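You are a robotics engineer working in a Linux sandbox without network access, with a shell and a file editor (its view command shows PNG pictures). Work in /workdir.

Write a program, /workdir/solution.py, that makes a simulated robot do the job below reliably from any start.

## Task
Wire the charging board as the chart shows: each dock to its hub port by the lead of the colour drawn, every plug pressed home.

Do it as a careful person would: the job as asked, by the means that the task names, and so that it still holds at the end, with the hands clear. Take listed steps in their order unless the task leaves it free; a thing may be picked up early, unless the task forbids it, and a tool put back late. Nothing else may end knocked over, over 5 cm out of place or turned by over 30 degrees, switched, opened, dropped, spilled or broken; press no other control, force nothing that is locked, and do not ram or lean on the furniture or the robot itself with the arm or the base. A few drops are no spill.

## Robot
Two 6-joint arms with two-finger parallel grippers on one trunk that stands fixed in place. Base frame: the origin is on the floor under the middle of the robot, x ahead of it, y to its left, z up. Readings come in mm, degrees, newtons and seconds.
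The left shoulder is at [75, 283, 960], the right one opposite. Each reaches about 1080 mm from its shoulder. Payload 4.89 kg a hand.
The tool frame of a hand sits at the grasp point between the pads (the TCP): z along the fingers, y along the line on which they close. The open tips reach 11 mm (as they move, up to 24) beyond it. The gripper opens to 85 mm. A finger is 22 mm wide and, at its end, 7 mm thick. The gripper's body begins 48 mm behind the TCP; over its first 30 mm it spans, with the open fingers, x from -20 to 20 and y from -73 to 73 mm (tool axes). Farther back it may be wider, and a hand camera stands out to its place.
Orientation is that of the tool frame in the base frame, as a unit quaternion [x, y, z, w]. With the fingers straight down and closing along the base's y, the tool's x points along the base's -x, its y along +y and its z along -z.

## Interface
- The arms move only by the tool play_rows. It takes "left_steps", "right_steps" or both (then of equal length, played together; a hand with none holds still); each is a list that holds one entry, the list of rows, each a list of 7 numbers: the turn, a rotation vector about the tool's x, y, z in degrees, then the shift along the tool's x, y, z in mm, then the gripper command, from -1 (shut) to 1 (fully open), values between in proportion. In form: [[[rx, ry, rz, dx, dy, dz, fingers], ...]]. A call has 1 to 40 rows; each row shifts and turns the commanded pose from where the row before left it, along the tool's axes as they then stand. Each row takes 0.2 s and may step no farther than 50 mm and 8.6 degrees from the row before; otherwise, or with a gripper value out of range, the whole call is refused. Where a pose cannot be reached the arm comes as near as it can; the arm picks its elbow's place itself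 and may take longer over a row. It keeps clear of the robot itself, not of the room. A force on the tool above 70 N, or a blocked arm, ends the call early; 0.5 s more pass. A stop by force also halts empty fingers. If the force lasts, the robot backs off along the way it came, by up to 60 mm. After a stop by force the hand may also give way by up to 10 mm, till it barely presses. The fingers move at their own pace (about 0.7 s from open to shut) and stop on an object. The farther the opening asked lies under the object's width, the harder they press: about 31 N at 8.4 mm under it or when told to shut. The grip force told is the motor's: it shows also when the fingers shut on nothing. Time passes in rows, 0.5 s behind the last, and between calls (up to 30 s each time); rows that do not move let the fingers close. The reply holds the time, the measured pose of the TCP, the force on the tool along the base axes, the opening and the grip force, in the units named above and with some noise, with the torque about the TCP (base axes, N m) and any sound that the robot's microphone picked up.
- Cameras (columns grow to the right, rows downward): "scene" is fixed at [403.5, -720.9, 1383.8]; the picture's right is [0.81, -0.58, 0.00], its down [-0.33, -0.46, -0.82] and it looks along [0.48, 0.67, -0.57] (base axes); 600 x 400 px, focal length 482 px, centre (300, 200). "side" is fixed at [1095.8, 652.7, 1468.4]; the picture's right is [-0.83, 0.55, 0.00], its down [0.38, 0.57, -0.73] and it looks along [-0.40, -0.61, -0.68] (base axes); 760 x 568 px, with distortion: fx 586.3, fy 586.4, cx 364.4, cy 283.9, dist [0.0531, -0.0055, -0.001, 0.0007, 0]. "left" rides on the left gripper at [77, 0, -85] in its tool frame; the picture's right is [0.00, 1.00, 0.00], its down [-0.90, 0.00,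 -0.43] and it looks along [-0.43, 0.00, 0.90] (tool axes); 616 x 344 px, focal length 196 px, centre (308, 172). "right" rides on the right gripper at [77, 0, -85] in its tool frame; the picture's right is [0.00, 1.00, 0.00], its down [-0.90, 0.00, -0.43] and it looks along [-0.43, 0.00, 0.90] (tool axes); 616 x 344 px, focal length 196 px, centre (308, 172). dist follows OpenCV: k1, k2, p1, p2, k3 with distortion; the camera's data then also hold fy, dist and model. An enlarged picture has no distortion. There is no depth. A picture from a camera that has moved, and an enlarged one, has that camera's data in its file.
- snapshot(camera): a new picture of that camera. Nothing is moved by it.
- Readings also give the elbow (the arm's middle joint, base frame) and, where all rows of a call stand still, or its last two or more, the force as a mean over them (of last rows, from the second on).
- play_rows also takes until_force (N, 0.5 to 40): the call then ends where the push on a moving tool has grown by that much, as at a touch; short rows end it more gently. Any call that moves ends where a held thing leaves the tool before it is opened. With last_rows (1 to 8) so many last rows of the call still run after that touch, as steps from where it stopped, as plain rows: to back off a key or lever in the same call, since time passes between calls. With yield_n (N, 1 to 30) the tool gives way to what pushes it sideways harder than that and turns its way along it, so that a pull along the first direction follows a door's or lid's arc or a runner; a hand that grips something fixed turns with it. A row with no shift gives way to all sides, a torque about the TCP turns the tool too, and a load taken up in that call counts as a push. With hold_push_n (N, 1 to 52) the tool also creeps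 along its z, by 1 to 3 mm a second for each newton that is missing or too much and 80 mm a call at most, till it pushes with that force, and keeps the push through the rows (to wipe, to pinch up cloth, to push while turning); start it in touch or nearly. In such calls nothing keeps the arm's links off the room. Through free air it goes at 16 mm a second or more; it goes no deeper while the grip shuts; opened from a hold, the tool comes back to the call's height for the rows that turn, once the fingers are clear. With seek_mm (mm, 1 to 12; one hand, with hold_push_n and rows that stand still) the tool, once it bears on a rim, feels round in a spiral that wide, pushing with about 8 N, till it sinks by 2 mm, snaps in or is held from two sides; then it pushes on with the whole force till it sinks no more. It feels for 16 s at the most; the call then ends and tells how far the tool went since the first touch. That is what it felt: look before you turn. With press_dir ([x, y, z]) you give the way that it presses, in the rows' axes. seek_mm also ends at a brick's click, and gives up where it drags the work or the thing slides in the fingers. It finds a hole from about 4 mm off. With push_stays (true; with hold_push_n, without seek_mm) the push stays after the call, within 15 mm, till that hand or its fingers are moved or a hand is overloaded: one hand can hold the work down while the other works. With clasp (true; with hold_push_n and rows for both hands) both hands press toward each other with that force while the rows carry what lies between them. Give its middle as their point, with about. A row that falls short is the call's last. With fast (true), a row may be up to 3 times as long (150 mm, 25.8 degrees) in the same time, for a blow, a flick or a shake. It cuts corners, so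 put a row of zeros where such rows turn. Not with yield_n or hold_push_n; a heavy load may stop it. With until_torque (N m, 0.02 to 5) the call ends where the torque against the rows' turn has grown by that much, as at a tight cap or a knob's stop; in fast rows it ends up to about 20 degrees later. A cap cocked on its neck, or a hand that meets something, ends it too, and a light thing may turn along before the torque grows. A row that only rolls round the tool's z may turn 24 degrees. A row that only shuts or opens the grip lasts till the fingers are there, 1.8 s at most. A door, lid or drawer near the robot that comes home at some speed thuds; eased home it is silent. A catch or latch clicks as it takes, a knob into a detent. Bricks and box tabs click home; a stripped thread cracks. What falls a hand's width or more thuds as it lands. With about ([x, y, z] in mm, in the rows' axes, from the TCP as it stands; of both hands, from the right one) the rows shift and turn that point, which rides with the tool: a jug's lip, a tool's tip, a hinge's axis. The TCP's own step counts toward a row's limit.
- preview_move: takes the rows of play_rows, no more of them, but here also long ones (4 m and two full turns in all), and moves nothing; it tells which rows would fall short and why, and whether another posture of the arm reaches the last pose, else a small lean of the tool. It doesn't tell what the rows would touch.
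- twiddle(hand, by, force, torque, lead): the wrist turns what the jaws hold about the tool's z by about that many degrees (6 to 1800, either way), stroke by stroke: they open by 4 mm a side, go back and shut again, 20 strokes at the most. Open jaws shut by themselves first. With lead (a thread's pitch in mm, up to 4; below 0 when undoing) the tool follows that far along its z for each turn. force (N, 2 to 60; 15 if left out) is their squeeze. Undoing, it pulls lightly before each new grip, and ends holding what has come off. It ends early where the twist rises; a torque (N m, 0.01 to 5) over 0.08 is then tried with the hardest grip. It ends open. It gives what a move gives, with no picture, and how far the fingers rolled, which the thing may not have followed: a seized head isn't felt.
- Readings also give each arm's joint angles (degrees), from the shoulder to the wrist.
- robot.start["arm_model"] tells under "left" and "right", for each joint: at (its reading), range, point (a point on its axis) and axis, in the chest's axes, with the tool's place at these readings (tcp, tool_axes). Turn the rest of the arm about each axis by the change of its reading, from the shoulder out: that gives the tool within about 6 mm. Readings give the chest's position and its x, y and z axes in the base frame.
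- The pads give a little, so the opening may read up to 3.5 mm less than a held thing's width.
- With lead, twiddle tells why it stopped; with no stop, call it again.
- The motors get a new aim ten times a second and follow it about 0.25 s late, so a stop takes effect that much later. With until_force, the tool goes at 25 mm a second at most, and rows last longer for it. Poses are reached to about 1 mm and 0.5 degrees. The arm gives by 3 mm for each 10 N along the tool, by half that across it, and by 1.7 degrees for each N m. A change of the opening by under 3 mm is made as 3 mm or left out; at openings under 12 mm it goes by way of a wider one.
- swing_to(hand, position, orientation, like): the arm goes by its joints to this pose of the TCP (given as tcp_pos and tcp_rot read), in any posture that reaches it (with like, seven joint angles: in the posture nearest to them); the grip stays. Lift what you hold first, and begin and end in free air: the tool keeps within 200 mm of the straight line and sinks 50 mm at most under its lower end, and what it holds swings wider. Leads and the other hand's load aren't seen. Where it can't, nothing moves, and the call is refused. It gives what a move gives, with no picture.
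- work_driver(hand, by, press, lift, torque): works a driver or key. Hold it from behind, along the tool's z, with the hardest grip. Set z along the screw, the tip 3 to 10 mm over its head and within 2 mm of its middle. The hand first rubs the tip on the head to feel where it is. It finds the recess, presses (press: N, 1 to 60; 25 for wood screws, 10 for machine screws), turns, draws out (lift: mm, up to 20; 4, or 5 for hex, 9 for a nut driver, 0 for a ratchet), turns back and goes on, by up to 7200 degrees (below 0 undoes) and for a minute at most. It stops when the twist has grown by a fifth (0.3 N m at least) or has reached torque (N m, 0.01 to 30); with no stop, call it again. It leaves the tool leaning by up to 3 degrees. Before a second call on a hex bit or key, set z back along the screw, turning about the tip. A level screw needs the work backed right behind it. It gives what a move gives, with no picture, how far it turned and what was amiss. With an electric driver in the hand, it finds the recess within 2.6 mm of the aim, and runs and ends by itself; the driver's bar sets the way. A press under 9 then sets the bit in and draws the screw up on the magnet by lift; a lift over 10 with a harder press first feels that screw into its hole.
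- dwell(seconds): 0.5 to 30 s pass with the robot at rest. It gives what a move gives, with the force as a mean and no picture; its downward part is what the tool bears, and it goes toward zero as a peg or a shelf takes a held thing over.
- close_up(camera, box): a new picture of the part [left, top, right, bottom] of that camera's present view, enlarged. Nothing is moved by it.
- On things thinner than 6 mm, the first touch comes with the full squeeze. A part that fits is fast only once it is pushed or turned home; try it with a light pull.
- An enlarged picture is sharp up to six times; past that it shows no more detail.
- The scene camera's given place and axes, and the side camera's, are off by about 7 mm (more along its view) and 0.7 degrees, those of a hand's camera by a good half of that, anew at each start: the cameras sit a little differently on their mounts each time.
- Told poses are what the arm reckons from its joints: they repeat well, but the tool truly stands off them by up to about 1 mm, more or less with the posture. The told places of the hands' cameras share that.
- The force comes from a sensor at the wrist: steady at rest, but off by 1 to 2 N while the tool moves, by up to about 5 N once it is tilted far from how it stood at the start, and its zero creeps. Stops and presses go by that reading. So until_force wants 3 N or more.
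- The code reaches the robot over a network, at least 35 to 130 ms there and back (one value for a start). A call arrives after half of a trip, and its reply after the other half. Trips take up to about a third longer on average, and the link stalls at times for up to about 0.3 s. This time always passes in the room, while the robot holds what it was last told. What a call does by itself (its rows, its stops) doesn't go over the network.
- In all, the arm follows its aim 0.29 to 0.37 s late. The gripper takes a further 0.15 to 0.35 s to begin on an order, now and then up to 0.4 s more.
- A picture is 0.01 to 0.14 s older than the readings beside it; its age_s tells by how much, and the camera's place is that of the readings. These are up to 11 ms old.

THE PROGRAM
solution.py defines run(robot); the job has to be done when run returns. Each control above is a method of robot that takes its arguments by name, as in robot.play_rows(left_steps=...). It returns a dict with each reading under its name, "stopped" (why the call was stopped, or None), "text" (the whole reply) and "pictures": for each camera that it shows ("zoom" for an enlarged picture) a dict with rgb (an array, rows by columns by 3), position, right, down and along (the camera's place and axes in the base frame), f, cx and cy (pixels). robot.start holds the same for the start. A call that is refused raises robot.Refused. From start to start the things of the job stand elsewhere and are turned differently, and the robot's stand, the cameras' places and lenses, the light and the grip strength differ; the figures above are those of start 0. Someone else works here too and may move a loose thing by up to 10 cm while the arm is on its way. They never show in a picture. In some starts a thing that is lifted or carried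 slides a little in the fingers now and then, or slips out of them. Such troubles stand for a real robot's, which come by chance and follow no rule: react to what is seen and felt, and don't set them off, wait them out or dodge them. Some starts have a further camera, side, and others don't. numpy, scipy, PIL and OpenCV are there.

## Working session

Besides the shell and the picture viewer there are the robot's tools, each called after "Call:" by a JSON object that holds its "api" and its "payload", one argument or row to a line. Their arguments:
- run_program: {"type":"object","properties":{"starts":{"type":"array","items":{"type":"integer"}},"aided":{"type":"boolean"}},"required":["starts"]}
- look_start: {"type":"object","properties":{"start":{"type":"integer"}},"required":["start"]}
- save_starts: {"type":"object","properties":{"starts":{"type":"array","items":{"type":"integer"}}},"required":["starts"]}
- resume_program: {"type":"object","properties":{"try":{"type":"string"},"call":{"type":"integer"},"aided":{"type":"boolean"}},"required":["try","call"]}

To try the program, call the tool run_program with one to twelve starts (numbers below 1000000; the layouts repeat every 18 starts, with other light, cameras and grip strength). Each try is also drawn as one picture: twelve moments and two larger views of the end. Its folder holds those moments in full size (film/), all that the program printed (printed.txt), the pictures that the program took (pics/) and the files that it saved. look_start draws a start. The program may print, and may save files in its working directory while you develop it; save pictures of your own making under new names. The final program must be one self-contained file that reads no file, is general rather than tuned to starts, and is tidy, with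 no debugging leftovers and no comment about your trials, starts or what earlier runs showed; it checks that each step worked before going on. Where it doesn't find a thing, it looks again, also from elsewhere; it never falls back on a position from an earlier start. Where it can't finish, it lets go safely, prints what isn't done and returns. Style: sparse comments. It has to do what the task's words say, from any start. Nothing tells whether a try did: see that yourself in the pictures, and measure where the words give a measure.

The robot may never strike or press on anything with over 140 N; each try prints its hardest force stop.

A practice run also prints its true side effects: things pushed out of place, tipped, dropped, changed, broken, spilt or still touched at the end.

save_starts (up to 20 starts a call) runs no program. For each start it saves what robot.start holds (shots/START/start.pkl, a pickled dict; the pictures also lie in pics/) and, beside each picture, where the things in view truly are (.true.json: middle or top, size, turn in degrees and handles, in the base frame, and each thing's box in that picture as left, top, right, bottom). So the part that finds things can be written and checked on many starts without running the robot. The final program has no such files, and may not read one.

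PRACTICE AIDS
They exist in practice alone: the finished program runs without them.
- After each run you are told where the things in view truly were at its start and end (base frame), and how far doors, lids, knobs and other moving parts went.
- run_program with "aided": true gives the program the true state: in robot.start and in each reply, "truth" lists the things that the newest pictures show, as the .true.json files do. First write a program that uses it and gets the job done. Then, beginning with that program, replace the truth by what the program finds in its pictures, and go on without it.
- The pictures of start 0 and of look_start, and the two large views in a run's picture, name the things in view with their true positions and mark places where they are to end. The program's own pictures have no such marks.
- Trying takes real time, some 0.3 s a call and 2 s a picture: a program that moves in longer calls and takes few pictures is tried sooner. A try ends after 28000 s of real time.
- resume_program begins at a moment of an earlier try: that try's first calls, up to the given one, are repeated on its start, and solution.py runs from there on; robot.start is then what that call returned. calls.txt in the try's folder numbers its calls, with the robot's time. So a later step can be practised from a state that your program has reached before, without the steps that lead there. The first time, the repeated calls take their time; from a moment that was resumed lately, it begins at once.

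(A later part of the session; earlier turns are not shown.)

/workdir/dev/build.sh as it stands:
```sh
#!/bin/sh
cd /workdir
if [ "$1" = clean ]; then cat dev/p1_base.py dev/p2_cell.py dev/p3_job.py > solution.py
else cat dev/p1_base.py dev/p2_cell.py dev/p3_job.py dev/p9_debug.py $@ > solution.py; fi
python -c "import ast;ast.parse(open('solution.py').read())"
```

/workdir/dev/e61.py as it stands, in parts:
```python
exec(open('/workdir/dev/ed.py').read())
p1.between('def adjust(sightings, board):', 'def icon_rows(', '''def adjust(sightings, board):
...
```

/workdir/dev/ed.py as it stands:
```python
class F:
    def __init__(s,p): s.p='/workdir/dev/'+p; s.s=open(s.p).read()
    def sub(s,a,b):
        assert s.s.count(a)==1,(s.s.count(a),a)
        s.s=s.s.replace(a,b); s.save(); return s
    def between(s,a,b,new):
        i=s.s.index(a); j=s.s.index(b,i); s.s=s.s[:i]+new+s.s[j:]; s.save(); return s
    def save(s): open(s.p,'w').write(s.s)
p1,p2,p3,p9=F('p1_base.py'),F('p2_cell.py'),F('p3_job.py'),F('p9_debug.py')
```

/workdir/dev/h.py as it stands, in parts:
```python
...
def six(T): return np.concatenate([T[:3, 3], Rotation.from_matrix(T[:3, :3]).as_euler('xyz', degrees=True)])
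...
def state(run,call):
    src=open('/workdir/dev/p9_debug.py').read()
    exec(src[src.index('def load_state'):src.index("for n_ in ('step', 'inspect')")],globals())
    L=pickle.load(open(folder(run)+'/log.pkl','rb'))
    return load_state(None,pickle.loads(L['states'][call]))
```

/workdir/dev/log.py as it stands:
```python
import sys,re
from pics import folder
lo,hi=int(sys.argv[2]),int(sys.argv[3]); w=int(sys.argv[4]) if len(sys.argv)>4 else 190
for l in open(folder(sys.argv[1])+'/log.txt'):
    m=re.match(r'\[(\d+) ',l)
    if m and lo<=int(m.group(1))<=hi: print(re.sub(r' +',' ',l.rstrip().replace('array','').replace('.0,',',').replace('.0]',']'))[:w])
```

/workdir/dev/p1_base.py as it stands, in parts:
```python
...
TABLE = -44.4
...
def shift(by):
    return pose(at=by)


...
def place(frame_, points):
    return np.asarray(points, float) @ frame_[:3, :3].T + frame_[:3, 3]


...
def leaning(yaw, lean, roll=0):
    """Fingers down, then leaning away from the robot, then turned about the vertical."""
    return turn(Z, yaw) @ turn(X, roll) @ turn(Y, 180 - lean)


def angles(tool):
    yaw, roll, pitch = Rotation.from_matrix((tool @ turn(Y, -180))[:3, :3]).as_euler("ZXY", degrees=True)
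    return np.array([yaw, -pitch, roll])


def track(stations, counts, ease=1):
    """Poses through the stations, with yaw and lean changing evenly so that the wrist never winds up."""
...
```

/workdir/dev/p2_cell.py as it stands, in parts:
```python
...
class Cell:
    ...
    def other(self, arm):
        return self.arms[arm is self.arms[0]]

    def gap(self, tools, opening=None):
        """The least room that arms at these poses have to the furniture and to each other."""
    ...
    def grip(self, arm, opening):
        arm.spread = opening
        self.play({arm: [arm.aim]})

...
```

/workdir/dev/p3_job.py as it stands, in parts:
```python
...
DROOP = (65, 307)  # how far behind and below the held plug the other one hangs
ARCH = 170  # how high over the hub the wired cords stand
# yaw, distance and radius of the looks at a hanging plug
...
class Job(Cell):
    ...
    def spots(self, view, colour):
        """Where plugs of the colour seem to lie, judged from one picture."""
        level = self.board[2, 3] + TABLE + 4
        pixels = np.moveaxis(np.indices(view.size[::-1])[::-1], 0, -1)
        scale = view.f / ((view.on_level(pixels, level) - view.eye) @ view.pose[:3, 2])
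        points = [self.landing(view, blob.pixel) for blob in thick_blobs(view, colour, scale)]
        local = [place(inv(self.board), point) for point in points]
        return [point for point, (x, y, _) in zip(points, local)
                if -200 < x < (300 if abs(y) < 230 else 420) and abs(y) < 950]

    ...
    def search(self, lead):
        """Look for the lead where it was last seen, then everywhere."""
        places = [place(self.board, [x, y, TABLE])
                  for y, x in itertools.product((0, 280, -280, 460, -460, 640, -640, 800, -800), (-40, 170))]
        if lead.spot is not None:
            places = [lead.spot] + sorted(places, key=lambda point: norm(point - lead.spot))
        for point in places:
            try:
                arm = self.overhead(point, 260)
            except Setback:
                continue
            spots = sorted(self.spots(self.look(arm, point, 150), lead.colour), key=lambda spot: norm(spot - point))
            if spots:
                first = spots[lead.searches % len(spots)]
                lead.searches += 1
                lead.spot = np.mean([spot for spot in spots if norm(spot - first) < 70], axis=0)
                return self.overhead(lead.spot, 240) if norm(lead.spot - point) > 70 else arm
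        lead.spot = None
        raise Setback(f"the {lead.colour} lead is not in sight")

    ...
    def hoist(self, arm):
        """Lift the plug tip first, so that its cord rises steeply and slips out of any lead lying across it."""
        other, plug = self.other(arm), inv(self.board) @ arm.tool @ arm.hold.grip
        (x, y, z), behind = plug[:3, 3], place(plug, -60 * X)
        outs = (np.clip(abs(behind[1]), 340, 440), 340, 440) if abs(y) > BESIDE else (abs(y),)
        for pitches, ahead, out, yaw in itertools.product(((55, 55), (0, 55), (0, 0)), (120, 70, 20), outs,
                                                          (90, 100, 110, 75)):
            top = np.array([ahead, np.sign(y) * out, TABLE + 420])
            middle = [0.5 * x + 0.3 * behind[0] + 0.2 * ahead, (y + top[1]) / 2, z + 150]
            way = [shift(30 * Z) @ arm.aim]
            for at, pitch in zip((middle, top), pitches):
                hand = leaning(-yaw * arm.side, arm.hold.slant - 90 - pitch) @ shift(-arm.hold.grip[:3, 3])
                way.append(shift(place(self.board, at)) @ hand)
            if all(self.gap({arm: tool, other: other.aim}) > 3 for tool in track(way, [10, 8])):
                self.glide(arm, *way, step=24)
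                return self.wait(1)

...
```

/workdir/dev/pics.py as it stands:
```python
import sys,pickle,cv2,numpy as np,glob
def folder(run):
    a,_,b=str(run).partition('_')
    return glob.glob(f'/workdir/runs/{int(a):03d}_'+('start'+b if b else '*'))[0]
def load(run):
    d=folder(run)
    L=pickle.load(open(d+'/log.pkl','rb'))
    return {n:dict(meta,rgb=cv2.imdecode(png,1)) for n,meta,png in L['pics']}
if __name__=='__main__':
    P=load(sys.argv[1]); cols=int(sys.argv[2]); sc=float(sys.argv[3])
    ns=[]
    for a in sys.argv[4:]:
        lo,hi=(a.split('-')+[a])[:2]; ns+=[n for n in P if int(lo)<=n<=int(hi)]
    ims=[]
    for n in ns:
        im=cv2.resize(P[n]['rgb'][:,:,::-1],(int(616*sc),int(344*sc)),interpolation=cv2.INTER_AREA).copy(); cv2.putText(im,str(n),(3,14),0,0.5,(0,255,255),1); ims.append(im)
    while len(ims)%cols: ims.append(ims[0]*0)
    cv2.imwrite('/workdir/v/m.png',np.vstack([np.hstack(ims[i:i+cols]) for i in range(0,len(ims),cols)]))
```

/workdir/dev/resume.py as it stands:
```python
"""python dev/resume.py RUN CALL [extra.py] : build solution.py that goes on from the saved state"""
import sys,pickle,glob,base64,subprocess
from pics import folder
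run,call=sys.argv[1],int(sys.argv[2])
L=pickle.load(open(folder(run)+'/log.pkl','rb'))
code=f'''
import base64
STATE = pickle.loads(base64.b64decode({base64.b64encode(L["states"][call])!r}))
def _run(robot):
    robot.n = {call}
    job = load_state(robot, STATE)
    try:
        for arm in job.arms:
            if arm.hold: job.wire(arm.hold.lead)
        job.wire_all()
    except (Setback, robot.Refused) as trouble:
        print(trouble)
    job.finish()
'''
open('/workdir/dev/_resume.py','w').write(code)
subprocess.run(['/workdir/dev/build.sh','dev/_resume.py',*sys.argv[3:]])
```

```bash
cd /workdir && python dev/log.py 41_263 262 300 170 | head -40; python dev/resume.py 38_260 214; python dev/log.py 38_260 205 240 170
```

```text
[264 581s] survey [('green', ([649.38, 217.3 , 744.12]), set(), False)]
[264 581s] == pick_up green
[266 583s] == pinch_cord green
[268 584s] pinch [696.61 268.66 742.47] tool [696.61 268.66 764.12] [48. -0. 0.]
[271 590s] push 4 True nudge [-1.42 -0.96 0. ] tool [696.4 268.6 764.3] err [1.2 0.9 0. ] F [-0.4, 0, 1.3]
[272 591s] shut 2.8
[272 591s] == lay_down left green
[275 606s] push 4 False nudge 0 tool [774.4 197.2 766.5] err [0.72 0.13 0.6 ] F [-0.3, -0.2, 4.4] tip [ 60.6 206.15 -30.82]
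[277 608s] == pick_up green
[283 615s] find_plugs [(11, ([718.27, 268.55, 745.03]), -88, ([ 0.01, -0.09]), 0.9, 1.0)] []
[283 615s] pick dock cost 56.7 slant 42 open 22.9 width 11 roll -0.00 tool [ 1.59 -48.49 0. ]
[285 619s] fit 1 green 11 moved [-0.16 0.04 -0. -0.01 -0. -0.06] score 0.95 cov 1.00
[287 622s] push 4 True nudge [-0.47 0.03 0. ] tool [736.1 268.9 764.6] err [ 0.99 -0.11 0. ] F [0, -1.8, 2]
[288 624s] shut 10.8
[289 624s] fit 1 green 11 moved [-0.36 0.48 -0. 0. 0. -0.08] score 0.95 cov 1.00
[289 624s] left open 10.8 39.8 grip [-3.2 -0.48 25.88] slant 41.8 over -3.9 fit 11
[291 632s] hoisted [ 72.49 378.29 375.62] [ 99.97 -103.07 0.16]
[291 632s] == take_hanging left green
[296 649s] find_plugs [(17, ([ 708.73, -5.87, 1004.66]), 1, ([-0.97, 0.03]), 0.89, 1.0)] []
[296 649s] options [(122, 17, 1, [91, 35, 0])]
[299 653s] fit 1 green 17 moved [-0.04 0.01 -1.86 0.88 0.12 -0.83] score 0.90 cov 1.00
[205 486s] == plug_in right red
[205 486s] stance right cost 63 yaw 0 watch [-68. 50. 0.]
[207 489s] socket [ 0. 42. 0.] off [0.24 0.03 0. ] score 0.95
[208 489s] socket [ 0. 42. 0.] off [-0.3 1.01 0. ] score 0.86
[208 489s] fit 2 red 17 moved [-0.13 -0.18 0.75 -0. 0.03 0.01] score 0.94 cov 1.00 [663.56 82.48 818.57] tilt 0.2 []
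[208 489s] right open 16.8 32.1 grip [-4.25 -0.41 25.1 ] slant 35.1 over -4.1 fit 11
[211 494s] push 11 True nudge [-0.57 -0.08 0. ] tool [646.1 82.4 819.8] err [-0.1 0.64 0. ] F [1.2, 0.5, -0.6] tip [ 0.11 -0.09 -4.53]
[212 496s] ~ heard: snap
[212 496s] push 22 True nudge 0 tool [646.1 82.7 814.7] err [-0.1 0.94 0. ] F [1.4, 0.3, 1.5] tip [ 0.43 0.12 -9.48]
[214 499s] survey [('purple', ([720.25, 330.86, 743.85]), {'orange'})]
[214 499s] == pick_up purple
[236 532s] !! setback the purple lead is not in sight
[236 532s] == pick_up purple
```

Call:
{"api": "resume_program", "payload": {
  "try": "038_start260",
  "call": 214
}}

```text
start 260: the program ran to its end; ended at 752 s after 110 calls; force stops 0; side effects: none; picture: runs/042_start260/film.png
truly, at the start (base frame, mm): red lead middle [679.0, -324.0, 742.0]; red plug middle [659.0, -227.0, 744.0], turned 0.0 degrees; red plug middle [701.0, -231.0, 744.0], turned -1.0 degrees; green lead middle [612.0, 347.0, 742.0]; green plug middle [566.0, 260.0, 744.0], turned 164.0 degrees; green plug middle [606.0, 248.0, 745.0], turned 164.0 degrees; blue lead middle [757.0, -371.0, 742.0]; blue plug middle [762.0, -273.0, 744.0], turned -13.0 degrees; blue plug middle [797.0, -285.0, 744.0], turned -15.0 degrees; orange lead middle [816.0, 405.0, 743.0]; orange plug middle [843.0, 307.0, 744.0], turned -158.0 degrees; orange plug middle [860.0, 326.0, 745.0], turned -165.0 degrees; purple lead middle [769.0, 409.0, 743.0]; purple plug middle [719.0, 332.0, 744.0], turned 169.0 degrees; purple plug middle [763.0, 306.0, 744.0], turned 166.0 degrees
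truly, at the end (base frame, mm): red lead middle [705.0, 129.0, 834.0]; red plug middle [664.0, 82.0, 796.0], turned 90.0 degrees; red plug middle [765.0, 200.0, 797.0], turned 90.0 degrees; green lead middle [732.0, 174.0, 829.0]; green plug middle [664.0, 124.0, 796.0], turned 90.0 degrees; green plug middle [765.0, 120.0, 796.0], turned -90.0 degrees; blue lead middle [747.0, -44.0, 832.0]; blue plug middle [664.0, -44.0, 796.0], turned 90.0 degrees; blue plug middle [765.0, 40.0, 796.0], turned -90.0 degrees; orange lead middle [735.0, 26.0, 845.0]; orange plug middle [664.0, 40.0, 796.0], turned -90.0 degrees; orange plug middle [765.0, -40.0, 796.0], turned 90.0 degrees; purple lead middle [727.0, -51.0, 872.0]; purple plug middle [664.0, -2.0, 796.0], turned -90.0 degrees; purple plug middle [765.0, -120.0, 796.0], turned -90.0 degrees
[242 547s] !! setback no free way for the arms
[243 553s] !! setback no free way for the arms
[243 553s] !! setback no free way for the arms
[244 561s] !! setback no free way for the arms
[244 561s] !! setback no free way for the arms
[245 569s] !! setback no free way for the arms
[245 569s] == lay_down left purple
[245 569s] !! setback no free way for the arms
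[245 569s] == lay_down left purple
[245 569s] !! setback no free way for the arms
[245 569s] == lay_down left purple
[245 569s] !! setback no free way for the arms
[245 569s] == lay_down left purple
[245 569s] !! setback no free way for the arms
all leads are home
[324 752s] END pics 41 cpu 46
```

```bash
cd /workdir && python dev/log.py 42_260 214 300 190 | head -70
```

```text
[216 505s] survey [('purple', ([720.25, 330.86, 743.85]), {'orange'}, True)]
[216 505s] == pick_up purple
[236 535s] find_plugs [(17, ([746.01, 672.26, 744.38]), 146, ([-0., -0.]), 0.91, 0.75), (13, ([771.36, 642.76, 744.45]), 146, ([ 0.01, -0.07]), 0.95, 0.85)] []
[236 535s] pick hub cost 36.8 slant 35 open 28.9 width 17 roll 0.00 tool [-124.29 -54.96 0. ]
[238 542s] fit 1 purple 17 moved [ 0.28 0.42 -0.01 -0.01 -0.01 -0.12] score 0.96 cov 1.00
[240 546s] push 4 True nudge [-2.49 1.96 -0. ] tool [735.6 657.8 763.4] err [0. 0. 0.] F [-0.3, -0.6, 1.3]
[241 547s] shut 16.8
[242 547s] fit 1 purple 17 moved [-0.24 -1. -0. 0. 0.01 0.06] score 0.83 cov 0.99
[242 547s] left open 16.8 31.4 grip [-5.15 1. 25.31] slant 34.5 over -3.9 fit 11
[242 547s] hoisted [ 80.83 633.33 -39.13] [-124.65 -55.46 0.3 ]
[242 547s] == take_hanging left purple
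[242 547s] !! setback no free way for the arms
[243 553s] !! setback no free way for the arms
[243 553s] == take_hanging left purple
[243 553s] !! setback no free way for the arms
[244 561s] !! setback no free way for the arms
[244 561s] == take_hanging left purple
[244 561s] !! setback no free way for the arms
[245 569s] !! setback no free way for the arms
[245 569s] == lay_down left purple
[245 569s] !! setback no free way for the arms
[245 569s] == lay_down left purple
[245 569s] !! setback no free way for the arms
[245 569s] == lay_down left purple
[245 569s] !! setback no free way for the arms
[245 569s] == lay_down left purple
[245 569s] !! setback no free way for the arms
[246 587s] push 4 False nudge 0 tool [735.5 657.6 763.7] err [-0.1 -0.2 1.3] F [0.1, -0.4, 2.6]
[249 594s] survey [('purple', ([684.76, 0. , 739.85]), {'orange'}, True)]
[249 594s] == pick_up purple
[273 630s] find_plugs [(17, ([746.76, 671.6 , 744.65]), 145, ([-0., 0.]), 0.95, 0.72), (13, ([773.63, 641.56, 744.83]), 145, ([ 0.02, -0.07]), 0.96, 0.8)] []
[273 630s] pick hub cost 49.5 slant 42 open 28.9 width 17 roll 0.00 tool [-124.78 -47.88 0. ]
[275 638s] fit 1 purple 17 moved [ 0.24 0.39 -0.01 -0. -0.04 -0.24] score 0.92 cov 1.00
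[277 641s] push 4 False nudge [ 0.14 -1.39 -0. ] tool [736.8 657.2 764.5] err [-0.18 0.47 2.6 ] F [-0.4, -0.9, 3.8]
[278 642s] shut 17.2
[279 642s] fit 1 purple 17 moved [ 0.25 -0.73 -0. -0. -0.01 0.06] score 0.85 cov 1.00
[279 642s] left open 17.2 32.0 grip [-3.14 0.73 27.48] slant 41.7 over -5.2 fit 11
[282 655s] hoisted [ 70.55 339.42 375.84] [ 90.08 -103.15 -0.16]
[282 655s] == take_hanging left purple
[287 670s] find_plugs [(13, ([685.29, 5.17, 991.25]), -1, ([-1. , -0.03]), 0.93, 1.0)] []
[287 670s] options [(18, 8, 0, [-1, 33, 2]), (48, 8, 0.5, [-1, 34, 1]), (53, 13, 0, [89, 37, 2]), (78, 8, 1, [-1, 35, 0])]
[290 675s] fit 1 purple 8 moved [ 0.02 -0.52 1.19 -0.39 0.03 -0.26] score 0.99 cov 1.00
[292 678s] shut 8.2
[293 678s] fit 1 purple 8 moved [-0. 0.1 -0.27 -0. 0.06 0.04] score 0.96 cov 1.00
[293 678s] right open 8.2 32.0 grip [ 4.09 -0.1 20.81] slant 34.7 over -4.4 fit 11
[293 678s] == plug_in right purple
[294 693s] stance right cost 10 yaw 90 watch [10. 50. 0.]
[296 710s] socket [ 101. -160. 0.] off [0.33 0.86 0. ] score 0.97
[297 710s] socket [ 101. -160. 0.] off [ 0.93 -0.05 0. ] score 0.96
[297 710s] fit 2 purple 8 moved [ 0.33 -0.53 -0.84 -0. -0.05 -0.02] score 0.79 cov 0.99 [ 762.74 -119. 817.82] tilt 0.4 []
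[297 710s] right open 8.2 31.1 grip [ 3.59 0.43 21.56] slant 34.7 over -4.8 fit 11
[300 714s] push 11 True nudge [0.2 0.2 0. ] tool [ 765.8 -129.5 819.2] err [-1.32 -0.02 0. ] F [0.4, 2.5, 0] tip [ 0.21 -0.09 -3.88]
```

View /workdir/runs/042_start260/film.png

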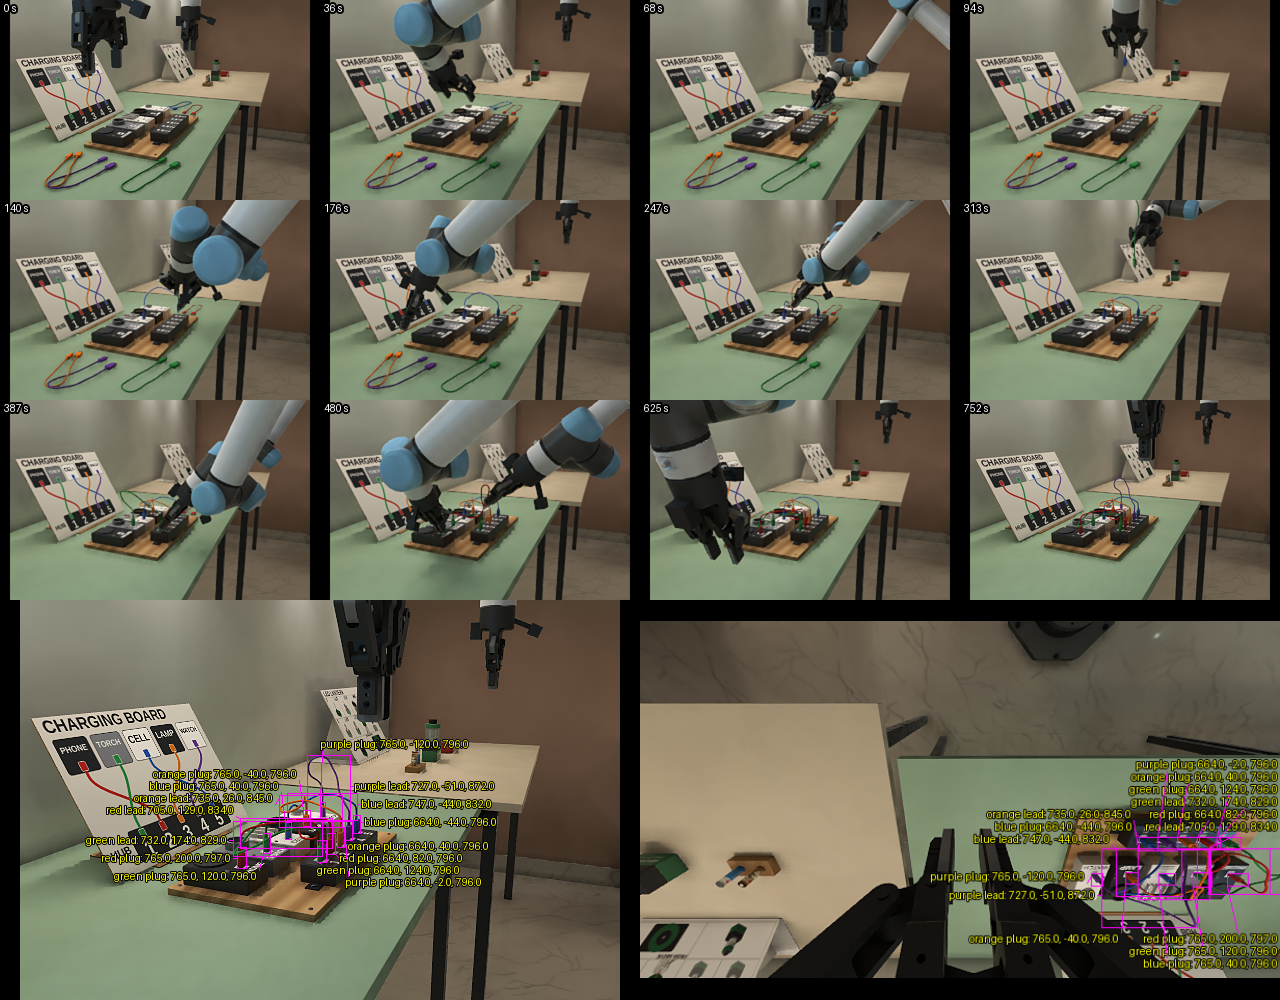

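```bash
cd /workdir && cat > dev/t65.py <<'EOF'
exec(open('/workdir/dev/h.py').read())
L=pickle.load(open(folder('42_260')+'/log.pkl','rb')); print(sorted(L['states']))
job=state('42_260',242); arm=job.arms[1]; other=job.arms[0]
print(six(arm.aim),angles(arm.aim),six(other.aim))
plug=inv(job.board)@arm.tool@arm.hold.grip
(x,y,z),behind=plug[:3,3],place(plug,-60*X)
for pitches in ((55,55),(0,55),(0,0),(-55,55),(-55,0),(-25,55)):
  for ahead,out,yaw in ((120,440,90),(20,340,90),(20,340,75)):
    top = np.array([ahead, np.sign(y) * out, TABLE + 420])
    middle = [0.5 * x + 0.3 * behind[0] + 0.2 * ahead, (y + top[1]) / 2, z + 150]
    way = [shift(30 * Z) @ arm.aim]
    for at, pitch in zip((middle, top), pitches):
        hand = leaning(-yaw * arm.side, arm.hold.slant - 90 - pitch) @ shift(-arm.hold.grip[:3, 3])
        way.append(shift(place(job.board, at)) @ hand)
    print(pitches,ahead,out,yaw,[round(job.gap({arm:t,other:other.aim})) for t in track(way,[10,8])])
EOF
python dev/t65.py
```

```text
[216, 242, 243, 244, 245, 249, 282, 293, 304, 314]
[735.6  657.8  763.4  179.36 -55.37  55.78] [-124.75  -55.37    0.36] [ 480. -430. 1060.  180.    0.  180.]
(55, 55) 120 440 90 [42, -21, -19, -18, -18, -18, -18, -18, -18, -18, -18, -18, -18, -18, -18, -18, -18, -18]
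(55, 55) 20 340 90 [42, -21, -19, 48, -18, -18, -18, -18, -18, 4, 38, 71, 104, 137, 158, 158, 158, 158]
(55, 55) 20 340 75 [42, -21, -21, 48, -18, -18, -18, -18, -18, -18, -18, -18, 104, 137, 158, 158, 158, 158]
(0, 55) 120 440 90 [43, -10, 67, 79, 91, -18, -18, -18, 139, 151, 158, 158, 158, 158, 158, -18, -18, -18]
(0, 55) 20 340 90 [43, -10, 67, 79, 91, -18, -18, 127, 139, 151, 158, 158, 158, 158, 158, 158, 158, 158]
(0, 55) 20 340 75 [43, 55, 67, 79, 91, -18, -18, -18, 139, 151, 158, 158, 158, 158, 158, 158, 158, 158]
(0, 0) 120 440 90 [43, -10, 67, 79, 91, -18, -18, -18, 139, 151, 158, 158, 158, 158, 158, 158, 158, 158]
(0, 0) 20 340 90 [43, -10, 67, 79, 91, -18, -18, 127, 139, 151, 158, 158, 158, 158, 158, 158, 158, 158]
(0, 0) 20 340 75 [43, 55, 67, 79, 91, -18, -18, -18, 139, 151, 158, 158, 158, 158, 158, 158, 158, 158]
(-55, 55) 120 440 90 [42, 54, 66, 78, 91, 103, 116, 129, 143, 157, 158, 158, 158, 158, 158, 158, -18, -18]
(-55, 55) 20 340 90 [42, 54, 66, 78, 91, 103, 116, 129, 143, 157, 158, 158, 158, 158, 158, 158, 158, 158]
(-55, 55) 20 340 75 [42, 54, 66, 78, 91, 103, 116, 129, 143, 157, 158, 158, 158, 158, 158, 158, 158, 158]
(-55, 0) 120 440 90 [42, 54, 66, 78, 91, 103, 116, 129, 143, 157, 158, 158, 158, 158, 158, 158, 158, 158]
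(-55, 0) 20 340 90 [42, 54, 66, 78, 91, 103, 116, 129, 143, 157, 158, 158, 158, 158, 158, 158, 158, 158]
(-55, 0) 20 340 75 [42, 54, 66, 78, 91, 103, 116, 129, 143, 157, 158, 158, 158, 158, 158, 158, 158, 158]
(-25, 55) 120 440 90 [43, 55, 67, 79, 92, 104, 116, 129, 141, 153, 158, 158, 158, 158, 158, -18, -18, -18]
(-25, 55) 20 340 90 [43, 55, 67, 79, 92, 104, 116, 129, 141, 153, 158, 158, 158, 158, 158, 158, 158, 158]
(-25, 55) 20 340 75 [43, 55, 67, 79, 92, 104, 116, 129, 141, 153, 158, 158, 158, 158, 158, 158, 158, 158]
```

```bash
cd /workdir && python - <<'EOF'
exec(open('/workdir/dev/ed.py').read())
p3.sub('''        for pitches, ahead, out, yaw in itertools.product(((55, 55), (0, 55), (0, 0)), (120, 70, 20), outs,
                                                          (90, 100, 110, 75)):
''','''        for pitches, ahead, out, yaw in itertools.product(PITCHES, (120, 70, 20), outs, (90, 100, 110, 75)):
''')
p3.sub('''ARCH = 170''','''PITCHES = ((55, 55), (0, 55), (-40, 55), (0, 0), (-40, 0))  # of a plug being lifted: half way up, at the top
ARCH = 170''')
p3.sub("(0, 280, -280, 460, -460, 640, -640, 800, -800)", "(0, 280, -280, 460, -460, 640, -640)")
p3.sub("and abs(y) < 950]", "and abs(y) < 780]")
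EOF
dev/build.sh; python -c "print([(s,s%18) for s in (320,314,317,319,321,315,307,332,338,335,350,356)])"
```

```text
[(320, 14), (314, 8), (317, 11), (319, 13), (321, 15), (315, 9), (307, 1), (332, 8), (338, 14), (335, 11), (350, 8), (356, 14)]
```

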